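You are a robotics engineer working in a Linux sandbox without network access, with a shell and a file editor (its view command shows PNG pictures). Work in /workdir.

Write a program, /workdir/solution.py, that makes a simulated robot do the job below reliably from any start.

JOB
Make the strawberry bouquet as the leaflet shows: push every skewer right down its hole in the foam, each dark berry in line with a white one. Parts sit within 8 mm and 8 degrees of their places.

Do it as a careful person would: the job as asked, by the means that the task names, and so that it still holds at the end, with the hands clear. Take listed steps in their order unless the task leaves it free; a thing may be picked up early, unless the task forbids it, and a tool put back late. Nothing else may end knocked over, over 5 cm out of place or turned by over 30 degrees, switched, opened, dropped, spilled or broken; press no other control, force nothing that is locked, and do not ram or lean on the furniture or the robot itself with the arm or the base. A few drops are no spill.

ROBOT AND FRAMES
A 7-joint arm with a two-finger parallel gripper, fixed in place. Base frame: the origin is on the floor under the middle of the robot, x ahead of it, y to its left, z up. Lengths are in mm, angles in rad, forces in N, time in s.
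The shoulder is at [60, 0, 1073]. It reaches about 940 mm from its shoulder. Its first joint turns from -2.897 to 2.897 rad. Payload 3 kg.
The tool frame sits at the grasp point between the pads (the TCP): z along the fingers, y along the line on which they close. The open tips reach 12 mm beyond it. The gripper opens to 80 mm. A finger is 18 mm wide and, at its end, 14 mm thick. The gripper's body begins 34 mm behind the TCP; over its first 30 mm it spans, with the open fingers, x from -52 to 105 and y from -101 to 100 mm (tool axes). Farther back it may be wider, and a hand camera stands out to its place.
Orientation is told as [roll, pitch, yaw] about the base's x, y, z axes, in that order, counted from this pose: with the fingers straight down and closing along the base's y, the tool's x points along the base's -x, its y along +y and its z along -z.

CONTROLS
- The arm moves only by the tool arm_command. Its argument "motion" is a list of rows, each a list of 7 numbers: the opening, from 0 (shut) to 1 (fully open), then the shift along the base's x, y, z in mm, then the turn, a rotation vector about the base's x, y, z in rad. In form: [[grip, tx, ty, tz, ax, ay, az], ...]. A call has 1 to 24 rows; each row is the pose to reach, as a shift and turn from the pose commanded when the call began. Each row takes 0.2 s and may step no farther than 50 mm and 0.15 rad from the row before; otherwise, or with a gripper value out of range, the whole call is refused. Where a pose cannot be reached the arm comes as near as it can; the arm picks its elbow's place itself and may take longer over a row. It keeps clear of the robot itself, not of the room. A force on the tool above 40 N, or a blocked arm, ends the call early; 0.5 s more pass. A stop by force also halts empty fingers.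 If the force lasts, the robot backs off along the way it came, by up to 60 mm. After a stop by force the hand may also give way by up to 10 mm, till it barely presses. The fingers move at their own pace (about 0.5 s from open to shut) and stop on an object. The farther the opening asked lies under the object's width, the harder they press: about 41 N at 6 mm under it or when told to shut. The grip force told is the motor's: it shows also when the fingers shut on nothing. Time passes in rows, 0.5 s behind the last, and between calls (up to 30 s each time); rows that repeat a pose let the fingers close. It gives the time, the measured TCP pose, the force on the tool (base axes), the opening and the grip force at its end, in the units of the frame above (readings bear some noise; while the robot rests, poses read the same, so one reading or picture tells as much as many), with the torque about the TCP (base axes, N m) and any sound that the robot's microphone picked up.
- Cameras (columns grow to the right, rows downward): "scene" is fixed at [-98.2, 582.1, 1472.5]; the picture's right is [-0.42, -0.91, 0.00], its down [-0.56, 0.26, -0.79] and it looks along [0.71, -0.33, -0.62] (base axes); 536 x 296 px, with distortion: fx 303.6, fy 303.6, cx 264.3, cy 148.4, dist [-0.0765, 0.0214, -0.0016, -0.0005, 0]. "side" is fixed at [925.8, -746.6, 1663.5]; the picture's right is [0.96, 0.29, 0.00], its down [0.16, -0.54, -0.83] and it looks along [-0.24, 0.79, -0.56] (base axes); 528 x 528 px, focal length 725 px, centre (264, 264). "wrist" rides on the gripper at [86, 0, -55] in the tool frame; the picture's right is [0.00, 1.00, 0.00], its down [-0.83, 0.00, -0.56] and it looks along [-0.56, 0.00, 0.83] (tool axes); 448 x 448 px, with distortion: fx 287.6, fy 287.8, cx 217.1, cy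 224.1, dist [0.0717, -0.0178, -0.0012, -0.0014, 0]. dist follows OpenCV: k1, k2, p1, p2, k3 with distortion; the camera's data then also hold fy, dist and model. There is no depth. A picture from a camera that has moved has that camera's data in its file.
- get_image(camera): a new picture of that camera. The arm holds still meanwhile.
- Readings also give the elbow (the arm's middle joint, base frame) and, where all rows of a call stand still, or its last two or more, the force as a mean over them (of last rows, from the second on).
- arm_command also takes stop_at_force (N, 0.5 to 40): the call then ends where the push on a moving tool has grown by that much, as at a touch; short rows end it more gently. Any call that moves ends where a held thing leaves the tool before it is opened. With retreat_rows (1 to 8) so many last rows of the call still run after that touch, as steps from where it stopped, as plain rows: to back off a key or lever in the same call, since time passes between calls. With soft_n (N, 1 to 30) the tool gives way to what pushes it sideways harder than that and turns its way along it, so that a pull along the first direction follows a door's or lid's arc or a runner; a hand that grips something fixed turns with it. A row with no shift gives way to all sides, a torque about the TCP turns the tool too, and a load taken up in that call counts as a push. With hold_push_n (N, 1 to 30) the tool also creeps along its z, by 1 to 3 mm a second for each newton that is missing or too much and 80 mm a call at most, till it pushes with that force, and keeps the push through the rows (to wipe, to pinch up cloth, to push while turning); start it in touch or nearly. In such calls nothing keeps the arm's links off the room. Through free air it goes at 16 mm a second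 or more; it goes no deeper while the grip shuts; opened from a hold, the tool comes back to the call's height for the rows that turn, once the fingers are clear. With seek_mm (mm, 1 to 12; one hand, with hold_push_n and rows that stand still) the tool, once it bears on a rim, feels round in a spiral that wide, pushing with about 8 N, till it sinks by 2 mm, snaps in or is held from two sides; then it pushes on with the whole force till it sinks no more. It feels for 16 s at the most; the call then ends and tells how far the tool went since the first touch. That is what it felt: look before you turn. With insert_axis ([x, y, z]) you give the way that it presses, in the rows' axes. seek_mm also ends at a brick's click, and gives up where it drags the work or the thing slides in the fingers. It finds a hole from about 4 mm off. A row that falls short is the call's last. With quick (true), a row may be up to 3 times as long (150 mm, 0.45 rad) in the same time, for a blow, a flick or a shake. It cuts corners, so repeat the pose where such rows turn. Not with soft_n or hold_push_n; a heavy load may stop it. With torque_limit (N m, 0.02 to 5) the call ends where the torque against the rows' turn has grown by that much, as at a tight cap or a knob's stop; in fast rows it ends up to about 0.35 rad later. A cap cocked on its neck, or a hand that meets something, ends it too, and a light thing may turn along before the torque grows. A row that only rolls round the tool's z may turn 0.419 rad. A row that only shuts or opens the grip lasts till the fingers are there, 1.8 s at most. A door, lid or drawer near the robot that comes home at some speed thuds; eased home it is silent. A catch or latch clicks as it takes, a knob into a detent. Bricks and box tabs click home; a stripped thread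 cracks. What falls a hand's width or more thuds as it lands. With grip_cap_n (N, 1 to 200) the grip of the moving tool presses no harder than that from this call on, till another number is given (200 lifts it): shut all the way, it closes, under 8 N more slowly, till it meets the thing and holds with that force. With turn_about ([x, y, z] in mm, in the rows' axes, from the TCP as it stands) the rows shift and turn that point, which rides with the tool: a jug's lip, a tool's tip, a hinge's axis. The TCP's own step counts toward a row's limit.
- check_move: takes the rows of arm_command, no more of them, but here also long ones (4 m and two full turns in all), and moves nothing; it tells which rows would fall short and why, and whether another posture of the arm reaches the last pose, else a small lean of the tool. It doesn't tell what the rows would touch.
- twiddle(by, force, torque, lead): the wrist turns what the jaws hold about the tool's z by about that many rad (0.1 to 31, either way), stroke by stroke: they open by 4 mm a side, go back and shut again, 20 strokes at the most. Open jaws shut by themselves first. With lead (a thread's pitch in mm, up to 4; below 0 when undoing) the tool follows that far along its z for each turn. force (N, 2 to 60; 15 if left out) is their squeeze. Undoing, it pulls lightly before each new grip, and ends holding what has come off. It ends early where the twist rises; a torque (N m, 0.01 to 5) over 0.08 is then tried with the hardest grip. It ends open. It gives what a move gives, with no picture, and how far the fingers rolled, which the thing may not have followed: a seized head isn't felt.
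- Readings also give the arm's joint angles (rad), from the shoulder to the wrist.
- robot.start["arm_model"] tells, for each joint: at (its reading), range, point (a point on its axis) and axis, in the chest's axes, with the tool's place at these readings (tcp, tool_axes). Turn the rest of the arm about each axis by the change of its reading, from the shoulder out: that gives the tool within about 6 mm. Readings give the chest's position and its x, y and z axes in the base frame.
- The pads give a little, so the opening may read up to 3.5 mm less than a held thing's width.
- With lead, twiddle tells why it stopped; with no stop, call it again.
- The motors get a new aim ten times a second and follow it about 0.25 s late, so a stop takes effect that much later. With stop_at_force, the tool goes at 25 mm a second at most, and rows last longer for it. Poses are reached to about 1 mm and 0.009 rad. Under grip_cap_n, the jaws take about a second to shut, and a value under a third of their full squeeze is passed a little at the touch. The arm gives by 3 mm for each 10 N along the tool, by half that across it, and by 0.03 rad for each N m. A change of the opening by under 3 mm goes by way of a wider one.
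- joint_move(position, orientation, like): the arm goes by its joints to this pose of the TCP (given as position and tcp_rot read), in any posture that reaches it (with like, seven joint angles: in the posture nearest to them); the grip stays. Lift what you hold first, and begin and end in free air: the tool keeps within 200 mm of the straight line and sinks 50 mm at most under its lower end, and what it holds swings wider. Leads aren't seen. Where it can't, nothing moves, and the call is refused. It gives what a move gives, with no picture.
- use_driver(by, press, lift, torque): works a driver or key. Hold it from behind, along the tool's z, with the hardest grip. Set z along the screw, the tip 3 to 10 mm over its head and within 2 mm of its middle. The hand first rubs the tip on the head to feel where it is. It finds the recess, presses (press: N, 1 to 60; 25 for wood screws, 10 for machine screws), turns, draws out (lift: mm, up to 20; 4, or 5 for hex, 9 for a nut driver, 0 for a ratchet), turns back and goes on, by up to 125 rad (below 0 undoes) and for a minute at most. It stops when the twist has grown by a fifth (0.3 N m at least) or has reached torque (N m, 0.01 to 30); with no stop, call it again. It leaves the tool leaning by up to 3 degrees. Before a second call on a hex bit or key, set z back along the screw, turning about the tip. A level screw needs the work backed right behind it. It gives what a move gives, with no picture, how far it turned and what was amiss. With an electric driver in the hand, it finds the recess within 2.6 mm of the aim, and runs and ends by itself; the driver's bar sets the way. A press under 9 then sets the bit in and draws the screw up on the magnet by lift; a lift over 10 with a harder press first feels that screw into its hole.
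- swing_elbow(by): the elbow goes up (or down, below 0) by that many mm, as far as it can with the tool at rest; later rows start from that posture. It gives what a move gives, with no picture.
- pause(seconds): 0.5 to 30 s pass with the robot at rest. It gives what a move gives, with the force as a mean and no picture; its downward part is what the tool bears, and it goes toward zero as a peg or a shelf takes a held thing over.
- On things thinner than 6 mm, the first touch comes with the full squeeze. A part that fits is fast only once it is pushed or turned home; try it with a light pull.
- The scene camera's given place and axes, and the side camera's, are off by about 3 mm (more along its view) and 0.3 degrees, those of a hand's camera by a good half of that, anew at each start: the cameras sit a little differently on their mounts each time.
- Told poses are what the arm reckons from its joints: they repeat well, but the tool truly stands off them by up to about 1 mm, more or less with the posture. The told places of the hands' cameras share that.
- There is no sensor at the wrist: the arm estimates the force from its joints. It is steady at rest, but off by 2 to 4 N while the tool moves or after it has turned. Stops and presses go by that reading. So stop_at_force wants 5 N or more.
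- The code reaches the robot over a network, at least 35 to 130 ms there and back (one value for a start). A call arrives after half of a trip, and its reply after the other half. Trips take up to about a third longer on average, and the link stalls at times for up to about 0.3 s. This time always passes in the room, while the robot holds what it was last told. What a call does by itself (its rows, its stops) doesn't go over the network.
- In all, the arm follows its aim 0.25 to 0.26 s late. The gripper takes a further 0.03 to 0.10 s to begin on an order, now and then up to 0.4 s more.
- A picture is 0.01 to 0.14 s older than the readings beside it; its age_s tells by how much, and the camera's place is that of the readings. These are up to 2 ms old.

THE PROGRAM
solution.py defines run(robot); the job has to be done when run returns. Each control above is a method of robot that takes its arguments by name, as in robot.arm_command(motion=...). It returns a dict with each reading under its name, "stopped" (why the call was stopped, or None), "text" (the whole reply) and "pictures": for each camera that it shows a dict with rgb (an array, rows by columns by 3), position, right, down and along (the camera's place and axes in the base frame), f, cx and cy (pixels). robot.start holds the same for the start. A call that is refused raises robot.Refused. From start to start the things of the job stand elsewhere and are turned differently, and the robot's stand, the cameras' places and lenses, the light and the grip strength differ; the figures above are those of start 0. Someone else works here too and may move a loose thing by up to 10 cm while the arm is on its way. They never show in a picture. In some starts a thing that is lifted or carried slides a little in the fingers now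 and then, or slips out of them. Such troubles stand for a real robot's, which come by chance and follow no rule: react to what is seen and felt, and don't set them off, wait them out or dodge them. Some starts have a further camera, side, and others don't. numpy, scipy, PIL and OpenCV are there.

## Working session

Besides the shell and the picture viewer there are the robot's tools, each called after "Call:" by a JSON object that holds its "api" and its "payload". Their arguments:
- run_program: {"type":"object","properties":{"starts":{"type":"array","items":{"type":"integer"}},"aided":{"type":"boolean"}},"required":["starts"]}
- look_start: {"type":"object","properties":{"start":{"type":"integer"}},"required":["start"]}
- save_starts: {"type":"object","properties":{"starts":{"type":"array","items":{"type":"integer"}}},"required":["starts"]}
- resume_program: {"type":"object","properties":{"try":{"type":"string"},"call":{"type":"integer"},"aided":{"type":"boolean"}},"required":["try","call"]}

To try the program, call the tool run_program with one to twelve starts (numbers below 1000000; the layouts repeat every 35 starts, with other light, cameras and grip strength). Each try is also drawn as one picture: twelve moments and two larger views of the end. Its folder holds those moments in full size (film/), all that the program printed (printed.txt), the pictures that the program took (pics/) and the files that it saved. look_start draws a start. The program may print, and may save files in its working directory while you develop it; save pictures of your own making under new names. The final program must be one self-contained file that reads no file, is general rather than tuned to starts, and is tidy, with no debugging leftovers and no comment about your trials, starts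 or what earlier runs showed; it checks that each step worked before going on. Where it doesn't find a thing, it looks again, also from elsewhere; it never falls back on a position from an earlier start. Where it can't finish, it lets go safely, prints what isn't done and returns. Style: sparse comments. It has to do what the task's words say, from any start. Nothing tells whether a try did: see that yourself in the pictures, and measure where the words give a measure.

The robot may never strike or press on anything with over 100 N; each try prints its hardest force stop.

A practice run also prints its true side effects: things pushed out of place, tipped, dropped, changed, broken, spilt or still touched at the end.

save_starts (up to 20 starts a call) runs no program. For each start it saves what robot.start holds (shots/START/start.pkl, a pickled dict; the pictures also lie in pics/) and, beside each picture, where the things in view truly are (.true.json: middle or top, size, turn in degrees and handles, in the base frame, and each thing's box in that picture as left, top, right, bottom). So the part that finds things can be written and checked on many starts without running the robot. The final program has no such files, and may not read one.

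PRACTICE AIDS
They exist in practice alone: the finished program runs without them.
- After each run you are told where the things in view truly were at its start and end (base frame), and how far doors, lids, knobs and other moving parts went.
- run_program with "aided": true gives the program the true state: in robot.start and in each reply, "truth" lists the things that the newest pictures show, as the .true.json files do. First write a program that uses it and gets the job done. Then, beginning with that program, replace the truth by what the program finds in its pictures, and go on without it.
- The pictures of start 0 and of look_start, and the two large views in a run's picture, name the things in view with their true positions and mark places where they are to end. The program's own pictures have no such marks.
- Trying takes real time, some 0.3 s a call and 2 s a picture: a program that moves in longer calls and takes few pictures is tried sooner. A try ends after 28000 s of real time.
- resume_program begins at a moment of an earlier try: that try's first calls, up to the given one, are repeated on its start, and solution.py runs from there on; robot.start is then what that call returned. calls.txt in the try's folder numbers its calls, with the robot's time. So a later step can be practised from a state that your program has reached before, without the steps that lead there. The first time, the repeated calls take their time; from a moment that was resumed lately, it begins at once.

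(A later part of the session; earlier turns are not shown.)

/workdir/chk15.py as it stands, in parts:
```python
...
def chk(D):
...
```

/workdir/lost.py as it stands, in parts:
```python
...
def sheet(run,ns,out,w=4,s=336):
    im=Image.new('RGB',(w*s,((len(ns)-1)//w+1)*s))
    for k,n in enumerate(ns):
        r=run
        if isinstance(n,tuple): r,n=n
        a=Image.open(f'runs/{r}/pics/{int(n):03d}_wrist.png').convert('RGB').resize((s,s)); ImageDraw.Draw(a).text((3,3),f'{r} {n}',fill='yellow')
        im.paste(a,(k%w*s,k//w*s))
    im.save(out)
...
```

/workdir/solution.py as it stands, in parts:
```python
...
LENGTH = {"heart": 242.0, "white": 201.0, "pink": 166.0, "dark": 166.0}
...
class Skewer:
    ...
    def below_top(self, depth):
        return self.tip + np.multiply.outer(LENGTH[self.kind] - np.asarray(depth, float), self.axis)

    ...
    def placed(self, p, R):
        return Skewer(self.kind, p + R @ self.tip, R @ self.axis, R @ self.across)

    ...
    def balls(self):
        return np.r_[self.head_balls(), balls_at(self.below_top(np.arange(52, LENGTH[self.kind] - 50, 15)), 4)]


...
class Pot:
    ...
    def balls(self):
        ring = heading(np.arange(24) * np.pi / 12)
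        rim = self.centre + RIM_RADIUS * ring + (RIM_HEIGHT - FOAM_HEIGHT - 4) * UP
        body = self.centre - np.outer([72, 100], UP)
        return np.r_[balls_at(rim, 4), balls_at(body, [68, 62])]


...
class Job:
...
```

```bash
cd /workdir && cat > chk28.py <<'EOF'
from chk15 import chk
chk({354293:"631 350 -66 633 351 -66 593 365 616 311 647 388 670 335 571 323 608 288 658 289 571 374 605 410 656 411 692 375 693 326",
592219:"613 290 -37 613 293 -37 654 296 619 250 608 331 573 284 653 343 624 226 666 251 549 281 561 330 678 300 575 238 604 355",
26175:"634 268 -81 632 266 -81 600 292 610 235 667 244 658 301 698 279 596 215 569 258 580 306 644 203 672 321 623 333 687 230",
112158:"676 316 -42 674 316 -42 635 314 675 358 717 319 678 275 628 360 742 320 633 267 611 313 725 273 673 382 720 365 680 251",
740572:"678 300 -16 679 302 -15 698 264 642 280 658 336 713 320 614 317 735 332 660 236 710 242 695 363 646 357 741 282 620 268",
856236:"603 284 -50 604 287 -50 607 325 599 243 563 288 644 281 553 242 538 290 646 234 669 279 653 327 609 350 561 335 597 219",
565611:"621 353 -68 624 354 -68 659 337 605 315 638 390 583 368 561 328 596 292 597 414 561 379 646 292 682 327 682 377 647 413",
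88368:"606 302 -75 606 304 -74 571 323 626 337 585 266 642 282 542 285 549 334 669 318 663 269 589 365 638 359 623 238 573 245",
718894:"581 298 -68 584 298 -68 597 336 618 282 564 261 543 314 642 322 521 325 605 237 607 358 557 359 555 238 520 274 641 272",
538368:"630 352 -26 630 355 -26 591 339 617 391 669 365 644 314 689 323 568 331 571 381 692 374 602 293 609 414 660 410 652 290",
4189:"602 312 -24 601 310 -24 587 351 563 299 640 327 617 274 628 372 663 336 662 286 625 251 542 339 578 374 576 252 541 289",
36657:"631 272 -14 629 273 -14 651 236 610 307 666 293 596 251 695 256 687 305 615 208 598 328 646 335 664 215 567 288 574 238"})
EOF
python3 chk28.py; cmp solution.py final_v4.py && echo same
```

```text
354293 holes 13 worst mm 2.2 heart deg 0.0 dark-white bearing deg 0.7
592219 holes 13 worst mm 3.0 heart deg 0.0 dark-white bearing deg 1.2
26175 holes 13 worst mm 2.8 heart deg 0.0 dark-white bearing deg 0.4
112158 holes 13 worst mm 2.0 heart deg 0.0 dark-white bearing deg 1.2
740572 holes 13 worst mm 2.2 heart deg 1.0 dark-white bearing deg 0.4
856236 holes 13 worst mm 3.2 heart deg 0.0 dark-white bearing deg 0.4
565611 holes 13 worst mm 3.2 heart deg 0.0 dark-white bearing deg 1.9
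88368 holes 13 worst mm 2.0 heart deg 1.0 dark-white bearing deg 1.7
718894 holes 13 worst mm 3.0 heart deg 0.0 dark-white bearing deg 1.4
538368 holes 13 worst mm 3.0 heart deg 0.0 dark-white bearing deg 1.1
4189 holes 13 worst mm 2.2 heart deg 0.0 dark-white bearing deg 2.2
36657 holes 13 worst mm 2.2 heart deg 0.0 dark-white bearing deg 1.0
same
```

View /workdir/runs/028_start718894/film.png

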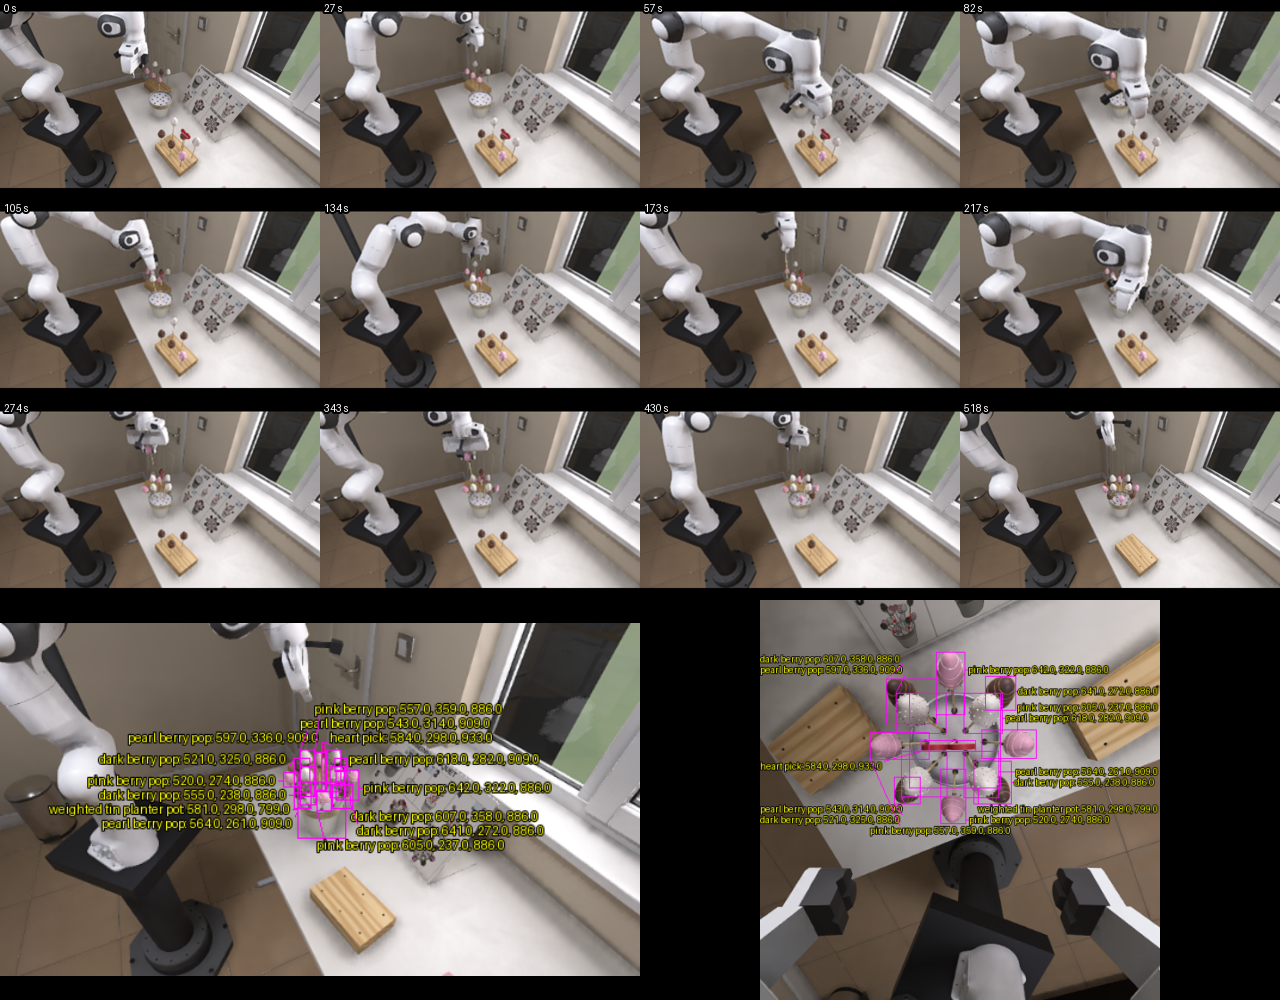

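Call:
{"api": "run_program", "payload": {"starts": [527428,244746,661444,412805,741792,482811,917795,339649,858017,719881,293415,120632]}}

```text
start 527428: the program ran to its end; ended at 468 s after 321 calls; force stops 0; side effects: none; picture: runs/029_start527428/film.png
truly, at the start (base frame, mm): weighted tin planter pot middle [663.0, 317.0, 799.0], turned -27.0 degrees; heart pick middle [854.0, 45.0, 857.0], turned -36.0 degrees; pearl berry pop middle [409.0, 537.0, 837.0], turned -54.0 degrees; pearl berry pop middle [498.0, 416.0, 837.0], turned -54.0 degrees; pearl berry pop middle [787.0, 145.0, 837.0], turned -36.0 degrees; pearl berry pop middle [907.0, 56.0, 837.0], turned -36.0 degrees; pink berry pop middle [345.0, 490.0, 819.0], turned -54.0 degrees; dark berry pop middle [799.0, 36.0, 819.0], turned -36.0 degrees; pink berry pop middle [389.0, 430.0, 819.0], turned -54.0 degrees; dark berry pop middle [739.0, 81.0, 819.0], turned -36.0 degrees; pink berry pop middle [433.0, 369.0, 819.0], turned -54.0 degrees; dark berry pop middle [454.0, 477.0, 819.0], turned -54.0 degrees; pink berry pop middle [860.0, -9.0, 819.0], turned -36.0 degrees; dark berry pop middle [847.0, 100.0, 819.0], turned -36.0 degrees; drying stand middle [422.0, 454.0, 753.0], turned -54.0 degrees
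truly, at the end (base frame, mm): weighted tin planter pot middle [663.0, 317.0, 799.0], turned -27.0 degrees; heart pick middle [661.0, 316.0, 933.0], turned -26.0 degrees; pearl berry pop middle [651.0, 356.0, 909.0], turned -85.0 degrees; pearl berry pop middle [702.0, 331.0, 909.0], turned -88.0 degrees; pearl berry pop middle [624.0, 304.0, 909.0], turned -86.0 degrees; pearl berry pop middle [676.0, 278.0, 909.0], turned 4.0 degrees; pink berry pop middle [634.0, 259.0, 886.0], turned -95.0 degrees; dark berry pop middle [684.0, 255.0, 886.0], turned 63.0 degrees; pink berry pop middle [605.0, 347.0, 886.0], turned -144.0 degrees; dark berry pop middle [643.0, 380.0, 886.0], turned 26.0 degrees; pink berry pop middle [692.0, 376.0, 886.0], turned -161.0 degrees; dark berry pop middle [726.0, 338.0, 886.0], turned -165.0 degrees; pink berry pop middle [722.0, 288.0, 886.0], turned 7.0 degrees; dark berry pop middle [601.0, 296.0, 886.0], turned 102.0 degrees
truly, parts that move: pink treat box lid flap turns from 90 (shut) to 0 (open) degrees: 0 at the start, 0 to 0 on the way, 0 at the end
The bouquet is finished.

start 244746: the program ran to its end; ended at 492 s after 329 calls; force stops 0; side effects: none; picture: runs/029_start244746/film.png
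truly, at the start (base frame, mm): weighted tin planter pot middle [626.0, 335.0, 799.0], turned -26.0 degrees; heart pick middle [749.0, 74.0, 857.0], turned -49.0 degrees; pearl berry pop middle [347.0, 462.0, 837.0], turned -47.0 degrees; pearl berry pop middle [449.0, 352.0, 837.0], turned -47.0 degrees; pearl berry pop middle [705.0, 186.0, 837.0], turned -49.0 degrees; pearl berry pop middle [804.0, 72.0, 837.0], turned -49.0 degrees; pink berry pop middle [288.0, 408.0, 819.0], turned -47.0 degrees; dark berry pop middle [694.0, 77.0, 819.0], turned -49.0 degrees; pink berry pop middle [339.0, 353.0, 819.0], turned -47.0 degrees; dark berry pop middle [645.0, 134.0, 819.0], turned -49.0 degrees; pink berry pop middle [390.0, 298.0, 819.0], turned -47.0 degrees; dark berry pop middle [398.0, 407.0, 819.0], turned -47.0 degrees; pink berry pop middle [743.0, 20.0, 819.0], turned -49.0 degrees; dark berry pop middle [754.0, 129.0, 819.0], turned -49.0 degrees; drying stand middle [369.0, 381.0, 753.0], turned -47.0 degrees
truly, at the end (base frame, mm): weighted tin planter pot middle [626.0, 335.0, 799.0], turned -26.0 degrees; heart pick middle [628.0, 335.0, 933.0], turned -26.0 degrees; pearl berry pop middle [587.0, 321.0, 909.0], turned -146.0 degrees; pearl berry pop middle [613.0, 374.0, 909.0], turned -76.0 degrees; pearl berry pop middle [665.0, 348.0, 909.0], turned -38.0 degrees; pearl berry pop middle [639.0, 296.0, 909.0], turned 44.0 degrees; pink berry pop middle [598.0, 276.0, 886.0], turned -95.0 degrees; dark berry pop middle [688.0, 356.0, 886.0], turned -128.0 degrees; pink berry pop middle [567.0, 364.0, 886.0], turned -135.0 degrees; dark berry pop middle [564.0, 313.0, 886.0], turned 75.0 degrees; pink berry pop middle [685.0, 306.0, 886.0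], turned 26.0 degrees; dark berry pop middle [605.0, 397.0, 886.0], turned -4.0 degrees; pink berry pop middle [654.0, 394.0, 886.0], turned -141.0 degrees; dark berry pop middle [647.0, 272.0, 886.0], turned 17.0 degrees
truly, parts that move: pink treat box lid flap turns from 90 (shut) to 0 (open) degrees: 0 at the start, 0 to 0 on the way, 0 at the end
The bouquet is finished.

start 661444: the program ran to its end; ended at 581 s after 383 calls; force stops 0; side effects: none; picture: runs/029_start661444/film.png
truly, at the start (base frame, mm): weighted tin planter pot middle [651.0, 312.0, 799.0], turned -46.0 degrees; heart pick middle [802.0, 35.0, 857.0], turned -9.0 degrees; pearl berry pop middle [348.0, 501.0, 837.0], turned -36.0 degrees; pearl berry pop middle [470.0, 414.0, 837.0], turned -36.0 degrees; pearl berry pop middle [696.0, 92.0, 837.0], turned -9.0 degrees; pearl berry pop middle [845.0, 69.0, 837.0], turned -9.0 degrees; pink berry pop middle [301.0, 436.0, 819.0], turned -36.0 degrees; dark berry pop middle [758.0, 2.0, 819.0], turned -9.0 degrees; pink berry pop middle [362.0, 392.0, 819.0], turned -36.0 degrees; dark berry pop middle [684.0, 14.0, 819.0], turned -9.0 degrees; pink berry pop middle [423.0, 349.0, 819.0], turned -36.0 degrees; dark berry pop middle [409.0, 457.0, 819.0], turned -36.0 degrees; pink berry pop middle [832.0, -10.0, 819.0], turned -9.0 degrees; dark berry pop middle [770.0, 81.0, 819.0], turned -9.0 degrees; drying stand middle [386.0, 425.0, 753.0], turned -36.0 degrees
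truly, at the end (base frame, mm): weighted tin planter pot middle [651.0, 312.0, 799.0], turned -46.0 degrees; heart pick middle [653.0, 314.0, 933.0], turned -46.0 degrees; pearl berry pop middle [650.0, 271.0, 909.0], turned -98.0 degrees; pearl berry pop middle [652.0, 353.0, 909.0], turned -49.0 degrees; pearl berry pop middle [610.0, 312.0, 909.0], turned 5.0 degrees; pearl berry pop middle [692.0, 310.0, 909.0], turned -1.0 degrees; pink berry pop middle [605.0, 266.0, 886.0], turned -117.0 degrees; dark berry pop middle [650.0, 246.0, 886.0], turned 53.0 degrees; pink berry pop middle [606.0, 359.0, 886.0], turned -3.0 degrees; dark berry pop middle [652.0, 377.0, 886.0], turned 65.0 degrees; pink berry pop middle [699.0, 357.0, 886.0], turned -160.0 degrees; dark berry pop middle [717.0, 311.0, 886.0], turned -117.0 degrees; pink berry pop middle [697.0, 265.0, 886.0], turned 92.0 degrees; dark berry pop middle [586.0, 313.0, 886.0], turned 110.0 degrees
truly, parts that move: pink treat box lid flap turns from 90 (shut) to 0 (open) degrees: 0 at the start, 0 to 0 on the way, 0 at the end
Setback: the white skewer left the fingers.
Setback: the pink skewer left the fingers.
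The bouquet is finished.

start 412805: the program ran to its end; ended at 708 s after 402 calls; force stops 0; side effects: none; picture: runs/029_start412805/film.png
truly, at the start (base frame, mm): weighted tin planter pot middle [642.0, 339.0, 799.0], turned -46.0 degrees; heart pick middle [834.0, 29.0, 857.0], turned -49.0 degrees; pearl berry pop middle [317.0, 487.0, 837.0], turned -41.0 degrees; pearl berry pop middle [431.0, 389.0, 837.0], turned -41.0 degrees; pearl berry pop middle [789.0, 140.0, 837.0], turned -49.0 degrees; pearl berry pop middle [888.0, 27.0, 837.0], turned -49.0 degrees; pink berry pop middle [265.0, 426.0, 819.0], turned -41.0 degrees; dark berry pop middle [778.0, 31.0, 819.0], turned -49.0 degrees; pink berry pop middle [322.0, 377.0, 819.0], turned -41.0 degrees; dark berry pop middle [729.0, 88.0, 819.0], turned -49.0 degrees; pink berry pop middle [379.0, 328.0, 819.0], turned -41.0 degrees; dark berry pop middle [374.0, 438.0, 819.0], turned -41.0 degrees; pink berry pop middle [828.0, -25.0, 819.0], turned -49.0 degrees; dark berry pop middle [839.0, 84.0, 819.0], turned -49.0 degrees; drying stand middle [349.0, 408.0, 753.0], turned -41.0 degrees
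truly, at the end (base frame, mm): weighted tin planter pot middle [642.0, 339.0, 799.0], turned -46.0 degrees; heart pick middle [662.0, 121.0, 732.0], turned -49.0 degrees; pearl berry pop middle [643.0, 380.0, 909.0], turned -73.0 degrees; pearl berry pop middle [683.0, 338.0, 909.0], turned -67.0 degrees; pearl berry pop middle [641.0, 298.0, 909.0], turned -34.0 degrees; pearl berry pop middle [601.0, 339.0, 909.0], turned 34.0 degrees; pink berry pop middle [595.0, 293.0, 886.0], turned -114.0 degrees; dark berry pop middle [708.0, 338.0, 886.0], turned -107.0 degrees; pink berry pop middle [688.0, 292.0, 886.0], turned -13.0 degrees; dark berry pop middle [641.0, 273.0, 886.0], turned 6.0 degrees; pink berry pop middle [596.0, 386.0, 886.0], turned 7.0 degrees; dark berry pop middle [576.0, 340.0, 886.0], turned 53.0 degrees; pink berry pop middle [689.0, 384.0, 886.0], turned -83.0 degrees; dark berry pop middle [643.0, 404.0, 886.0], turned 1.0 degrees
truly, parts that move: pink treat box lid flap turns from 90 (shut) to 0 (open) degrees: 0 at the start, 0 to 0 on the way, 0 at the end
Setback: the heart skewer left the fingers.
Setback: no heart skewer is to be seen in the stands.
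Setback: no heart skewer is to be seen in the stands.
Not done: 1 heart not in the foam.

start 741792: the program ran to its end; ended at 494 s after 325 calls; force stops 0; side effects: none; picture: runs/029_start741792/film.png
truly, at the start (base frame, mm): weighted tin planter pot middle [628.0, 317.0, 799.0], turned -71.0 degrees; heart pick middle [815.0, 58.0, 857.0], turned -55.0 degrees; pearl berry pop middle [368.0, 559.0, 837.0], turned -18.0 degrees; pearl berry pop middle [511.0, 513.0, 837.0], turned -18.0 degrees; pearl berry pop middle [784.0, 174.0, 837.0], turned -55.0 degrees; pearl berry pop middle [869.0, 51.0, 837.0], turned -55.0 degrees; pink berry pop middle [344.0, 483.0, 819.0], turned -18.0 degrees; dark berry pop middle [760.0, 67.0, 819.0], turned -55.0 degrees; pink berry pop middle [415.0, 460.0, 819.0], turned -18.0 degrees; dark berry pop middle [718.0, 129.0, 819.0], turned -55.0 degrees; pink berry pop middle [486.0, 437.0, 819.0], turned -18.0 degrees; dark berry pop middle [439.0, 536.0, 819.0], turned -18.0 degrees; pink berry pop middle [803.0, 5.0, 819.0], turned -55.0 degrees; dark berry pop middle [826.0, 112.0, 819.0], turned -55.0 degrees; drying stand middle [427.0, 499.0, 753.0], turned -18.0 degrees
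truly, at the end (base frame, mm): weighted tin planter pot middle [628.0, 317.0, 799.0], turned -71.0 degrees; heart pick middle [629.0, 320.0, 933.0], turned -71.0 degrees; pearl berry pop middle [665.0, 299.0, 909.0], turned -83.0 degrees; pearl berry pop middle [646.0, 354.0, 909.0], turned -60.0 degrees; pearl berry pop middle [609.0, 281.0, 909.0], turned -11.0 degrees; pearl berry pop middle [591.0, 335.0, 909.0], turned -53.0 degrees; pink berry pop middle [566.0, 297.0, 886.0], turned -140.0 degrees; dark berry pop middle [599.0, 258.0, 886.0], turned -56.0 degrees; pink berry pop middle [649.0, 255.0, 886.0], turned -10.0 degrees; dark berry pop middle [569.0, 346.0, 886.0], turned 29.0 degrees; pink berry pop middle [607.0, 379.0, 886.0], turned -38.0 degrees; dark berry pop middle [657.0, 376.0, 886.0], turned -76.0 degrees; pink berry pop middle [690.0, 339.0, 886.0], turned -52.0 degrees; dark berry pop middle [686.0, 288.0, 886.0], turned -142.0 degrees
truly, parts that move: pink treat box lid flap turns from 90 (shut) to 0 (open) degrees: 0 at the start, 0 to 0 on the way, 0 at the end
The bouquet is finished.

start 482811: the program ran to its end; ended at 504 s after 329 calls; force stops 0; side effects: none; picture: runs/029_start482811/film.png
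truly, at the start (base frame, mm): weighted tin planter pot middle [627.0, 272.0, 799.0], turned -74.0 degrees; heart pick middle [749.0, 17.0, 857.0], turned -48.0 degrees; pearl berry pop middle [483.0, 585.0, 837.0], turned -74.0 degrees; pearl berry pop middle [525.0, 441.0, 837.0], turned -74.0 degrees; pearl berry pop middle [702.0, 128.0, 837.0], turned -48.0 degrees; pearl berry pop middle [803.0, 17.0, 837.0], turned -48.0 degrees; pink berry pop middle [406.0, 563.0, 819.0], turned -74.0 degrees; dark berry pop middle [693.0, 19.0, 819.0], turned -48.0 degrees; pink berry pop middle [427.0, 491.0, 819.0], turned -74.0 degrees; dark berry pop middle [643.0, 74.0, 819.0], turned -48.0 degrees; pink berry pop middle [448.0, 419.0, 819.0], turned -74.0 degrees; dark berry pop middle [504.0, 513.0, 819.0], turned -74.0 degrees; pink berry pop middle [744.0, -37.0, 819.0], turned -48.0 degrees; dark berry pop middle [753.0, 72.0, 819.0], turned -48.0 degrees
truly, at the end (base frame, mm): weighted tin planter pot middle [627.0, 273.0, 799.0], turned -74.0 degrees; heart pick middle [628.0, 275.0, 933.0], turned -73.0 degrees; pearl berry pop middle [647.0, 309.0, 909.0], turned -123.0 degrees; pearl berry pop middle [591.0, 292.0, 909.0], turned 27.0 degrees; pearl berry pop middle [607.0, 237.0, 909.0], turned -3.0 degrees; pearl berry pop middle [664.0, 254.0, 909.0], turned -64.0 degrees; pink berry pop middle [564.0, 255.0, 886.0], turned -136.0 degrees; dark berry pop middle [596.0, 215.0, 887.0], turned -58.0 degrees; pink berry pop middle [646.0, 210.0, 886.0], turned -47.0 degrees; dark berry pop middle [570.0, 304.0, 886.0], turned 46.0 degrees; pink berry pop middle [609.0, 336.0, 886.0], turned -78.0 degrees; dark berry pop middle [659.0, 330.0, 886.0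], turned -81.0 degrees; pink berry pop middle [690.0, 291.0, 886.0], turned 164.0 degrees; dark berry pop middle [685.0, 241.0, 886.0], turned -135.0 degrees
truly, parts that move: pink treat box lid flap turns from 90 (shut) to 0 (open) degrees: 0 at the start, 0 to 0 on the way, 0 at the end
The bouquet is finished.

start 917795: the program ran to its end; ended at 488 s after 320 calls; force stops 0; side effects: none; picture: runs/029_start917795/film.png
truly, at the start (base frame, mm): weighted tin planter pot middle [608.0, 261.0, 799.0], turned -73.0 degrees; heart pick middle [747.0, 18.0, 857.0], turned -56.0 degrees; pearl berry pop middle [496.0, 600.0, 837.0], turned -50.0 degrees; pearl berry pop middle [593.0, 485.0, 837.0], turned -50.0 degrees; pearl berry pop middle [716.0, 134.0, 837.0], turned -56.0 degrees; pearl berry pop middle [801.0, 10.0, 837.0], turned -56.0 degrees; pink berry pop middle [435.0, 548.0, 819.0], turned -50.0 degrees; dark berry pop middle [693.0, 27.0, 819.0], turned -56.0 degrees; pink berry pop middle [483.0, 491.0, 819.0], turned -50.0 degrees; dark berry pop middle [650.0, 89.0, 819.0], turned -56.0 degrees; pink berry pop middle [532.0, 433.0, 819.0], turned -50.0 degrees; dark berry pop middle [545.0, 542.0, 819.0], turned -50.0 degrees; pink berry pop middle [735.0, -35.0, 819.0], turned -56.0 degrees; dark berry pop middle [759.0, 72.0, 819.0], turned -56.0 degrees
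truly, at the end (base frame, mm): weighted tin planter pot middle [608.0, 261.0, 799.0], turned -73.0 degrees; heart pick middle [611.0, 260.0, 933.0], turned -73.0 degrees; pearl berry pop middle [644.0, 242.0, 909.0], turned -113.0 degrees; pearl berry pop middle [627.0, 297.0, 909.0], turned -92.0 degrees; pearl berry pop middle [571.0, 280.0, 909.0], turned -76.0 degrees; pearl berry pop middle [589.0, 225.0, 909.0], turned -3.0 degrees; pink berry pop middle [671.0, 280.0, 886.0], turned 39.0 degrees; dark berry pop middle [639.0, 319.0, 886.0], turned -49.0 degrees; pink berry pop middle [545.0, 242.0, 886.0], turned -119.0 degrees; dark berry pop middle [577.0, 203.0, 886.0], turned -48.0 degrees; pink berry pop middle [627.0, 198.0, 886.0], turned -41.0 degrees; dark berry pop middle [551.0, 293.0, 887.0], turned 26.0 degrees; pink berry pop middle [589.0, 324.0, 886.0], turned -40.0 degrees; dark berry pop middle [666.0, 230.0, 886.0], turned -126.0 degrees
truly, parts that move: light switch rocker turns from -7 (shut) to 7 (open) degrees: 7 at the start, 7 to 7 on the way, 7 at the end; pink treat box lid flap turns from 90 (shut) to 0 (open) degrees: 0 at the start, 0 to 0 on the way, 0 at the end
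The bouquet is finished.

start 339649: the program ran to its end; ended at 493 s after 321 calls; force stops 0; side effects: none; picture: runs/029_start339649/film.png
truly, at the start (base frame, mm): weighted tin planter pot middle [646.0, 265.0, 799.0], turned -32.0 degrees; heart pick middle [802.0, 33.0, 857.0], turned -75.0 degrees; pearl berry pop middle [444.0, 579.0, 837.0], turned -79.0 degrees; pearl berry pop middle [472.0, 431.0, 837.0], turned -79.0 degrees; pearl berry pop middle [811.0, 152.0, 837.0], turned -75.0 degrees; pearl berry pop middle [851.0, 8.0, 837.0], turned -75.0 degrees; pink berry pop middle [366.0, 564.0, 819.0], turned -79.0 degrees; dark berry pop middle [754.0, 59.0, 819.0], turned -75.0 degrees; pink berry pop middle [379.0, 490.0, 819.0], turned -79.0 degrees; dark berry pop middle [734.0, 131.0, 819.0], turned -75.0 degrees; pink berry pop middle [393.0, 417.0, 819.0], turned -79.0 degrees; dark berry pop middle [458.0, 505.0, 819.0], turned -79.0 degrees; pink berry pop middle [774.0, -13.0, 819.0], turned -75.0 degrees; dark berry pop middle [831.0, 80.0, 819.0], turned -75.0 degrees; drying stand middle [419.0, 498.0, 753.0], turned -79.0 degrees
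truly, at the end (base frame, mm): weighted tin planter pot middle [646.0, 265.0, 799.0], turned -32.0 degrees; heart pick middle [646.0, 267.0, 933.0], turned -32.0 degrees; pearl berry pop middle [637.0, 305.0, 909.0], turned -100.0 degrees; pearl berry pop middle [686.0, 274.0, 909.0], turned -104.0 degrees; pearl berry pop middle [606.0, 256.0, 909.0], turned -132.0 degrees; pearl berry pop middle [655.0, 225.0, 909.0], turned 20.0 degrees; pink berry pop middle [702.0, 230.0, 886.0], turned -32.0 degrees; dark berry pop middle [710.0, 280.0, 886.0], turned -132.0 degrees; pink berry pop middle [590.0, 299.0, 886.0], turned -149.0 degrees; dark berry pop middle [660.0, 201.0, 886.0], turned -46.0 degrees; pink berry pop middle [611.0, 209.0, 886.0], turned -110.0 degrees; dark berry pop middle [631.0, 328.0, 886.0], turned -67.0 degrees; pink berry pop middle [680.0, 320.0, 886.0], turned -141.0 degrees; dark berry pop middle [582.0, 249.0, 886.0], turned 70.0 degrees
truly, parts that move: pink treat box lid flap turns from 90 (shut) to 0 (open) degrees: 0 at the start, 0 to 0 on the way, 0 at the end; light switch rocker turns from -7 (shut) to 7 (open) degrees: 7 at the start, 7 to 7 on the way, 7 at the end
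The bouquet is finished.

start 858017: the program ran to its end; ended at 489 s after 333 calls; force stops 0; side effects: none; picture: runs/029_start858017/film.png
truly, at the start (base frame, mm): weighted tin planter pot middle [642.0, 274.0, 799.0], turned -36.0 degrees; heart pick middle [847.0, 91.0, 857.0], turned -36.0 degrees; pearl berry pop middle [422.0, 506.0, 837.0], turned -44.0 degrees; pearl berry pop middle [529.0, 401.0, 837.0], turned -44.0 degrees; pearl berry pop middle [779.0, 190.0, 837.0], turned -36.0 degrees; pearl berry pop middle [900.0, 102.0, 837.0], turned -36.0 degrees; pink berry pop middle [366.0, 449.0, 819.0], turned -44.0 degrees; dark berry pop middle [792.0, 82.0, 819.0], turned -36.0 degrees; pink berry pop middle [420.0, 397.0, 819.0], turned -44.0 degrees; dark berry pop middle [732.0, 126.0, 819.0], turned -36.0 degrees; pink berry pop middle [473.0, 344.0, 819.0], turned -44.0 degrees; dark berry pop middle [476.0, 454.0, 819.0], turned -44.0 degrees; pink berry pop middle [853.0, 37.0, 819.0], turned -36.0 degrees; dark berry pop middle [840.0, 146.0, 819.0], turned -36.0 degrees; drying stand middle [448.0, 426.0, 753.0], turned -44.0 degrees
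truly, at the end (base frame, mm): weighted tin planter pot middle [642.0, 273.0, 799.0], turned -36.0 degrees; heart pick middle [642.0, 276.0, 933.0], turned -35.0 degrees; pearl berry pop middle [683.0, 280.0, 909.0], turned -77.0 degrees; pearl berry pop middle [602.0, 267.0, 909.0], turned -136.0 degrees; pearl berry pop middle [636.0, 314.0, 909.0], turned -4.0 degrees; pearl berry pop middle [649.0, 233.0, 909.0], turned -4.0 degrees; pink berry pop middle [696.0, 235.0, 886.0], turned 17.0 degrees; dark berry pop middle [632.0, 338.0, 886.0], turned 10.0 degrees; pink berry pop middle [681.0, 327.0, 886.0], turned -151.0 degrees; dark berry pop middle [653.0, 209.0, 886.0], turned -39.0 degrees; pink berry pop middle [589.0, 312.0, 886.0], turned 12.0 degrees; dark berry pop middle [707.0, 284.0, 886.0], turned -103.0 degrees; pink berry pop middle [605.0, 220.0, 886.0], turned 107.0 degrees; dark berry pop middle [578.0, 263.0, 886.0], turned 101.0 degrees
truly, parts that move: pink treat box lid flap turns from 90 (shut) to 0 (open) degrees: 0 at the start, 0 to 0 on the way, 0 at the end
The bouquet is finished.

start 719881: the program ran to its end; ended at 472 s after 323 calls; force stops 0; side effects: none; picture: runs/029_start719881/film.png
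truly, at the start (base frame, mm): weighted tin planter pot middle [637.0, 301.0, 799.0], turned -32.0 degrees; heart pick middle [769.0, 42.0, 857.0], turned -50.0 degrees; pearl berry pop middle [424.0, 495.0, 837.0], turned -52.0 degrees; pearl berry pop middle [517.0, 377.0, 837.0], turned -52.0 degrees; pearl berry pop middle [727.0, 154.0, 837.0], turned -50.0 degrees; pearl berry pop middle [824.0, 40.0, 837.0], turned -50.0 degrees; pink berry pop middle [361.0, 446.0, 819.0], turned -52.0 degrees; dark berry pop middle [714.0, 46.0, 819.0], turned -50.0 degrees; pink berry pop middle [408.0, 387.0, 819.0], turned -52.0 degrees; dark berry pop middle [666.0, 103.0, 819.0], turned -50.0 degrees; pink berry pop middle [454.0, 328.0, 819.0], turned -52.0 degrees; dark berry pop middle [470.0, 436.0, 819.0], turned -52.0 degrees; pink berry pop middle [763.0, -12.0, 819.0], turned -50.0 degrees; dark berry pop middle [776.0, 97.0, 819.0], turned -50.0 degrees
truly, at the end (base frame, mm): weighted tin planter pot middle [637.0, 301.0, 799.0], turned -32.0 degrees; heart pick middle [635.0, 302.0, 933.0], turned -32.0 degrees; pearl berry pop middle [677.0, 311.0, 909.0], turned -82.0 degrees; pearl berry pop middle [628.0, 341.0, 909.0], turned -70.0 degrees; pearl berry pop middle [597.0, 292.0, 909.0], turned -112.0 degrees; pearl berry pop middle [646.0, 261.0, 909.0], turned 38.0 degrees; pink berry pop middle [693.0, 267.0, 886.0], turned -9.0 degrees; dark berry pop middle [701.0, 316.0, 886.0], turned -84.0 degrees; pink berry pop middle [581.0, 336.0, 886.0], turned -141.0 degrees; dark berry pop middle [573.0, 286.0, 886.0], turned 87.0 degrees; pink berry pop middle [603.0, 245.0, 886.0], turned -89.0 degrees; dark berry pop middle [621.0, 365.0, 886.0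], turned -26.0 degrees; pink berry pop middle [671.0, 357.0, 886.0], turned -145.0 degrees; dark berry pop middle [652.0, 237.0, 886.0], turned 20.0 degrees
truly, parts that move: pink treat box lid flap turns from 90 (shut) to 0 (open) degrees: 0 at the start, 0 to 0 on the way, 0 at the end
The bouquet is finished.

start 293415: the program ran to its end; ended at 511 s after 331 calls; force stops 0; side effects: none; picture: runs/029_start293415/film.png
truly, at the start (base frame, mm): weighted tin planter pot middle [648.0, 273.0, 799.0], turned -24.0 degrees; heart pick middle [847.0, 68.0, 857.0], turned -23.0 degrees; pearl berry pop middle [426.0, 538.0, 837.0], turned -42.0 degrees; pearl berry pop middle [537.0, 437.0, 837.0], turned -42.0 degrees; pearl berry pop middle [758.0, 148.0, 837.0], turned -23.0 degrees; pearl berry pop middle [896.0, 90.0, 837.0], turned -23.0 degrees; pink berry pop middle [372.0, 479.0, 819.0], turned -42.0 degrees; dark berry pop middle [796.0, 45.0, 819.0], turned -23.0 degrees; pink berry pop middle [428.0, 428.0, 819.0], turned -42.0 degrees; dark berry pop middle [727.0, 74.0, 819.0], turned -23.0 degrees; pink berry pop middle [483.0, 378.0, 819.0], turned -42.0 degrees; dark berry pop middle [481.0, 487.0, 819.0], turned -42.0 degrees; pink berry pop middle [865.0, 16.0, 819.0], turned -23.0 degrees; dark berry pop middle [827.0, 119.0, 819.0], turned -23.0 degrees
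truly, at the end (base frame, mm): weighted tin planter pot middle [648.0, 274.0, 799.0], turned -24.0 degrees; heart pick middle [648.0, 275.0, 933.0], turned -24.0 degrees; pearl berry pop middle [686.0, 288.0, 909.0], turned -75.0 degrees; pearl berry pop middle [633.0, 312.0, 909.0], turned -52.0 degrees; pearl berry pop middle [609.0, 260.0, 909.0], turned -46.0 degrees; pearl berry pop middle [662.0, 235.0, 909.0], turned -3.0 degrees; pink berry pop middle [708.0, 247.0, 886.0], turned -3.0 degrees; dark berry pop middle [671.0, 212.0, 886.0], turned -124.0 degrees; pink berry pop middle [588.0, 301.0, 886.0], turned -133.0 degrees; dark berry pop middle [624.0, 335.0, 886.0], turned 19.0 degrees; pink berry pop middle [621.0, 214.0, 886.0], turned -82.0 degrees; dark berry pop middle [709.0, 297.0, 886.0], turned -134.0 degrees; pink berry pop middle [675.0, 333.0, 886.0], turned 54.0 degrees; dark berry pop middle [587.0, 250.0, 886.0], turned 114.0 degrees
truly, parts that move: pink treat box lid flap turns from 90 (shut) to 0 (open) degrees: 0 at the start, 0 to 0 on the way, 0 at the end
The bouquet is finished.

start 120632: the program ran to its end; ended at 477 s after 322 calls; force stops 0; side effects: none; picture: runs/029_start120632/film.png
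truly, at the start (base frame, mm): weighted tin planter pot middle [589.0, 332.0, 799.0], turned -35.0 degrees; heart pick middle [780.0, 3.0, 857.0], turned -42.0 degrees; pearl berry pop middle [378.0, 597.0, 837.0], turned -42.0 degrees; pearl berry pop middle [489.0, 497.0, 837.0], turned -42.0 degrees; pearl berry pop middle [722.0, 108.0, 837.0], turned -42.0 degrees; pearl berry pop middle [834.0, 8.0, 837.0], turned -42.0 degrees; pink berry pop middle [324.0, 537.0, 819.0], turned -42.0 degrees; dark berry pop middle [725.0, -2.0, 819.0], turned -42.0 degrees; pink berry pop middle [380.0, 487.0, 819.0], turned -42.0 degrees; dark berry pop middle [669.0, 49.0, 819.0], turned -42.0 degrees; pink berry pop middle [436.0, 437.0, 819.0], turned -42.0 degrees; dark berry pop middle [434.0, 547.0, 819.0], turned -42.0 degrees; pink berry pop middle [780.0, -52.0, 819.0], turned -42.0 degrees; dark berry pop middle [778.0, 58.0, 819.0], turned -42.0 degrees
truly, at the end (base frame, mm): weighted tin planter pot middle [590.0, 332.0, 799.0], turned -35.0 degrees; heart pick middle [591.0, 331.0, 933.0], turned -35.0 degrees; pearl berry pop middle [630.0, 339.0, 909.0], turned -76.0 degrees; pearl berry pop middle [597.0, 291.0, 909.0], turned -73.0 degrees; pearl berry pop middle [583.0, 372.0, 909.0], turned -13.0 degrees; pearl berry pop middle [549.0, 325.0, 909.0], turned -94.0 degrees; pink berry pop middle [536.0, 369.0, 886.0], turned -36.0 degrees; dark berry pop middle [654.0, 343.0, 886.0], turned -135.0 degrees; pink berry pop middle [644.0, 294.0, 886.0], turned -3.0 degrees; dark berry pop middle [525.0, 320.0, 886.0], turned 94.0 degrees; pink berry pop middle [628.0, 385.0, 886.0], turned -102.0 degrees; dark berry pop middle [578.0, 396.0, 886.0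], turned -29.0 degrees; pink berry pop middle [553.0, 278.0, 886.0], turned -44.0 degrees; dark berry pop middle [602.0, 267.0, 886.0], turned 27.0 degrees
truly, parts that move: pink treat box lid flap turns from 90 (shut) to 0 (open) degrees: 0 at the start, 0 to 0 on the way, 0 at the end
The bouquet is finished.
```

```bash
cd /workdir && cat lost.py; ls runs/029_start412805 runs/029_start412805/film; ls runs/029_start412805/pics | head -60 | tr '\n' ' '; sed -n 1,50p runs/029_start412805/calls.txt | cut -c1-220
```

```text
import sys,json,glob,numpy as np
from PIL import Image, ImageDraw
def pics(run):
    d=f'runs/{run}/pics/'
    calls=[l.split() for l in open(f'runs/{run}/calls.txt')]
    alln=sorted(f.split('/')[-1].split('_')[0] for f in glob.glob(d+'*_wrist.png'))[1:]
    return d,[(n,int(c[0]),float(c[1]),np.array(json.load(open(d+n+'_wrist.json'))['position'])) for n,c in zip(alln,[c for c in calls if c[3]=='get_image'])]
def sheet(run,ns,out,w=4,s=336):
    im=Image.new('RGB',(w*s,((len(ns)-1)//w+1)*s))
    for k,n in enumerate(ns):
        r=run
        if isinstance(n,tuple): r,n=n
        a=Image.open(f'runs/{r}/pics/{int(n):03d}_wrist.png').convert('RGB').resize((s,s)); ImageDraw.Draw(a).text((3,3),f'{r} {n}',fill='yellow')
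        im.paste(a,(k%w*s,k//w*s))
    im.save(out)
if __name__=='__main__':
    d,L=pics(sys.argv[1]); a,b=map(int,sys.argv[2:4])
    print(' '.join(f"{n}/c{c}/{t:.0f}s:{p[0]:.0f},{p[1]:.0f},{p[2]:.0f}" for n,c,t,p in L if a<=t<=b))
runs/029_start412805:
calls.txt
film
film.png
pics
printed.txt
solution.py

runs/029_start412805/film:
00_0s.png
01_29s.png
02_58s.png
03_98s.png
04_130s.png
05_164s.png
06_218s.png
07_276s.png
08_344s.png
09_474s.png
10_589s.png
11_708s.png
000_scene.json 000_scene.png 000_side.json 000_side.png 000_wrist.json 000_wrist.png 002_wrist.json 002_wrist.png 004_wrist.json 004_wrist.png 007_wrist.json 007_wrist.png 010_wrist.json 010_wrist.png 013_wrist.json 013_wrist.png 017_wrist.json 017_wrist.png 020_wrist.json 020_wrist.png 022_wrist.json 022_wrist.png 025_wrist.json 025_wrist.png 029_wrist.json 029_wrist.png 032_wrist.json 032_wrist.png 035_wrist.json 035_wrist.png 037_wrist.json 037_wrist.png 041_wrist.json 041_wrist.png 043_wrist.json 043_wrist.png 051_wrist.json 051_wrist.png 054_wrist.json 054_wrist.png 056_wrist.json 056_wrist.png 059_wrist.json 059_wrist.png 063_wrist.json 063_wrist.png 066_wrist.json 066_wrist.png 071_wrist.json 071_wrist.png 074_wrist.json 074_wrist.png 078_wrist.json 078_wrist.png 081_wrist.json 081_wrist.png 083_wrist.json 083_wrist.png 086_wrist.json 086_wrist.png 1 1.6 s arm_command
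2 1.7 s get_image
3 4.5 s arm_command
4 4.6 s get_image
5 7.7 s arm_command
6 7.8 s get_image
7 11.2 s arm_command
8 12.5 s joint_move
9 12.6 s get_image
10 16.4 s arm_command
11 16.5 s get_image
12 22.1 s arm_command
13 23.8 s joint_move
14 23.9 s get_image
15 28.8 s arm_command
16 29.0 s get_image
17 33.4 s arm_command
18 33.6 s get_image
19 37.9 s arm_command
20 38.0 s get_image
21 44.0 s arm_command
22 46.3 s joint_move
23 46.5 s get_image
24 52.6 s arm_command
25 52.7 s get_image
26 58.3 s arm_command
27 58.4 s get_image
28 60.5 s arm_command
29 60.6 s get_image
30 62.5 s arm_command
31 64.7 s arm_command
32 64.8 s get_image
33 66.9 s arm_command
34 67.0 s get_image
35 70.2 s arm_command
36 71.5 s arm_command
37 73.1 s arm_command
38 76.0 s arm_command
39 77.5 s joint_move
40 77.7 s get_image
41 82.5 s arm_command
42 82.6 s get_image
43 87.5 s arm_command
44 87.6 s get_image
45 91.7 s arm_command
46 91.8 s get_image
47 98.2 s arm_command
48 100.5 s joint_move
49 100.6 s get_image
50 106.1 s arm_command
```

View /workdir/runs/029_start412805/film.png

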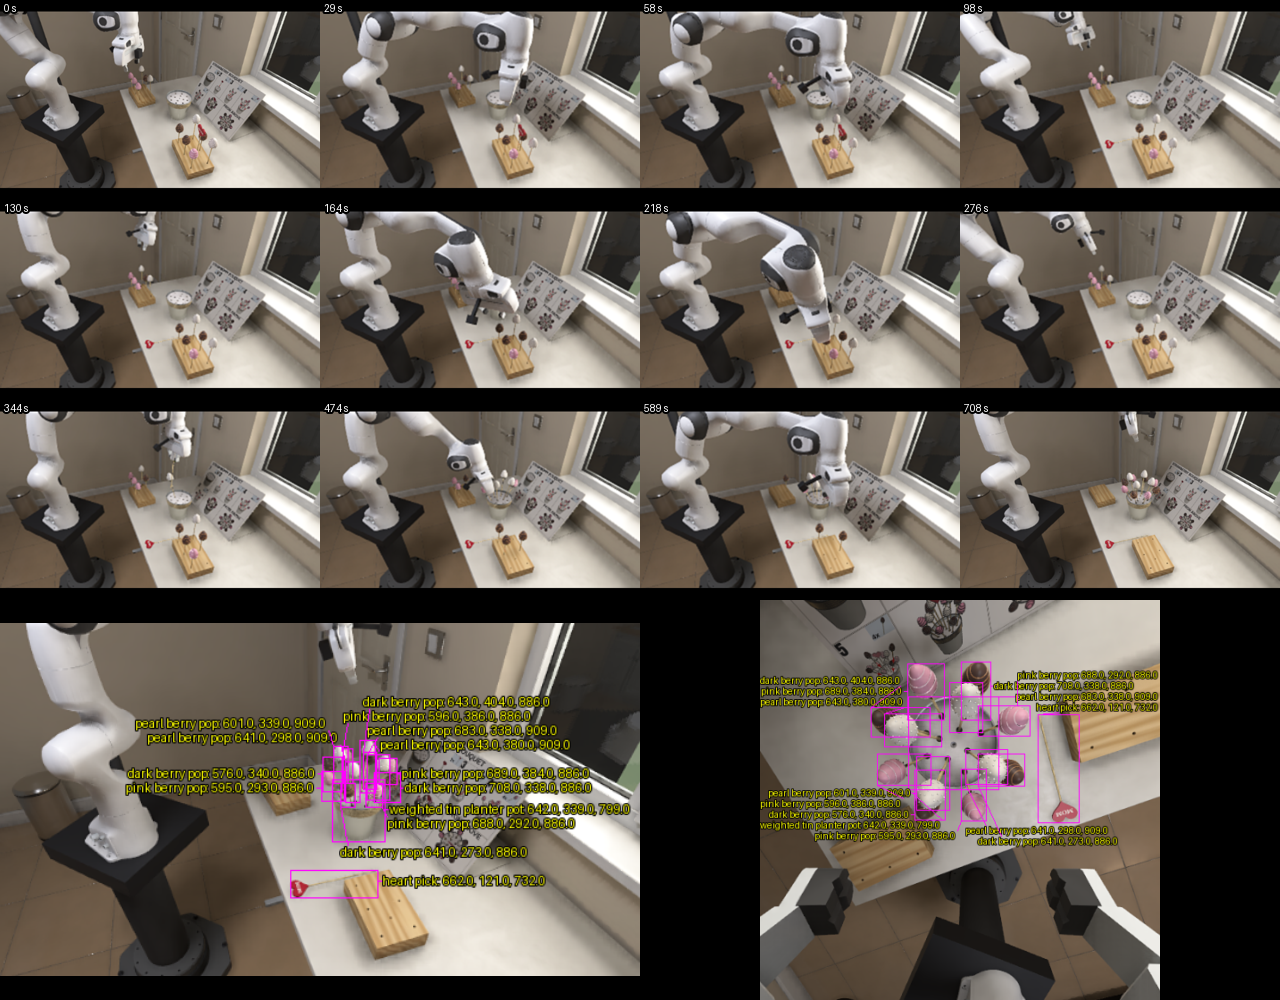

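```bash
cd /workdir && python3 lost.py 029_start412805 50 90; python3 -c "
from lost import *
sheet('029_start412805',[37,41,43,51],'m_412805.png',4,448)"; cat slides.py | head -40
```

```text
032/c25/53s:722,258,1098 035/c27/58s:700,-27,1146 037/c29/61s:765,-28,1070 041/c32/65s:766,-29,1014 043/c34/67s:766,-29,1070 051/c40/78s:278,299,1149 054/c42/83s:682,48,1150 056/c44/88s:711,-129,1101
import sys,glob,pickle,numpy as np
from final_v2 import *
np.set_printoptions(precision=0,suppress=True,linewidth=200)
tot=0
for f in sorted(sum([glob.glob(f'runs/{int(a):03d}_*/log.pkl') for a in sys.argv[1:]],[])):
    L=pickle.load(open(f,'rb')); seqs=[]
    for i,e in enumerate(L):
        if e.get('held') and not L[i-1].get('held'): seqs.append([L[i-1]])
        if e.get('held'): seqs[-1].append(e)
    for s in seqs:
        if not s[0]['truth']: continue
        tot+=1
        k=Skewer(**s[1]['held']); w=k.placed(s[1]['p'],s[1]['R']); c=w.below_top(LENGTH[k.kind]/2)
        F=frame(k.axis,np.array([0,1.,0]))
        def loc(e):
            w=Skewer(**(e['held'] or s[1]['held'])).placed(e['p'],e['R']); c=w.below_top(LENGTH[k.kind]/2)
            t=min(e['truth'][1:],key=lambda t:np.linalg.norm(t['centre']-c)); return (np.array(t['centre'])-e['p'])@e['R']@F
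        X=np.array([loc(e) for e in s]); X-=X[0]; W=[e['width'] for e in s]
        if np.abs(X).max()>4 or np.abs(X[:,2]).max()>2 or np.ptp(W)>0.7:
            print(f.split('/')[1],k.kind,s[0]['n'],' '.join(f"{e['tag'].split('<')[-2 if 'insert' in e['tag'] else -1][:5]}:{x}w{w}" for e,x,w in list(zip(s,X,W))[1:4]),'last',X[-1],W[-1],'w0',W[0])
print(tot)
```

View /workdir/m_412805.png

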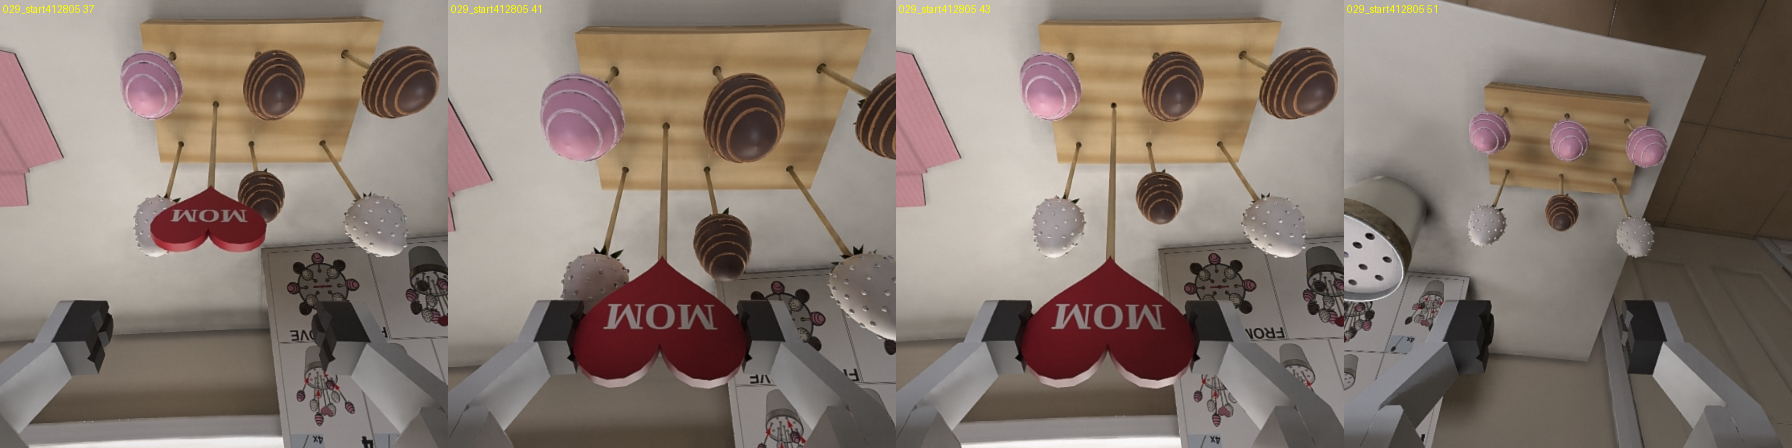

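```bash
cd /workdir && cat > src/x_carry.py <<'EOF'


np.set_printoptions(suppress=True, precision=0, linewidth=200)
class Enough(Exception): pass
_go = Job.go
def go(self, p, R, needed=True):
    if not self.held: return _go(self, p, R, needed)
    follow, held = self.arm.follow, self.held
    def spy(poses, **o):
        B = self.bench.balls()
        for k, (p, R) in enumerate(poses, 1):
            s = held.placed(p, R); pts = s.below_top(np.arange(0, LENGTH[s.kind] + 1, 2))
            print(k, "tcp", p, "tip", s.tip, "gap %.0f" % (np.linalg.norm(pts[:, None] - B[:, :3], axis=2) - B[:, 3]).min())
        ok = follow(poses, **o)
        print(self.arm.reply["text"])
        return ok
    self.arm.follow = spy
    with suppress(Setback): _go(self, p, R, needed)
    raise Enough
Job.go = go
_run = run
def run(robot):
    with suppress(Enough): _run(robot)
EOF
cat final_v4.py src/x_carry.py > solution.py
```

```text
(no output)
```

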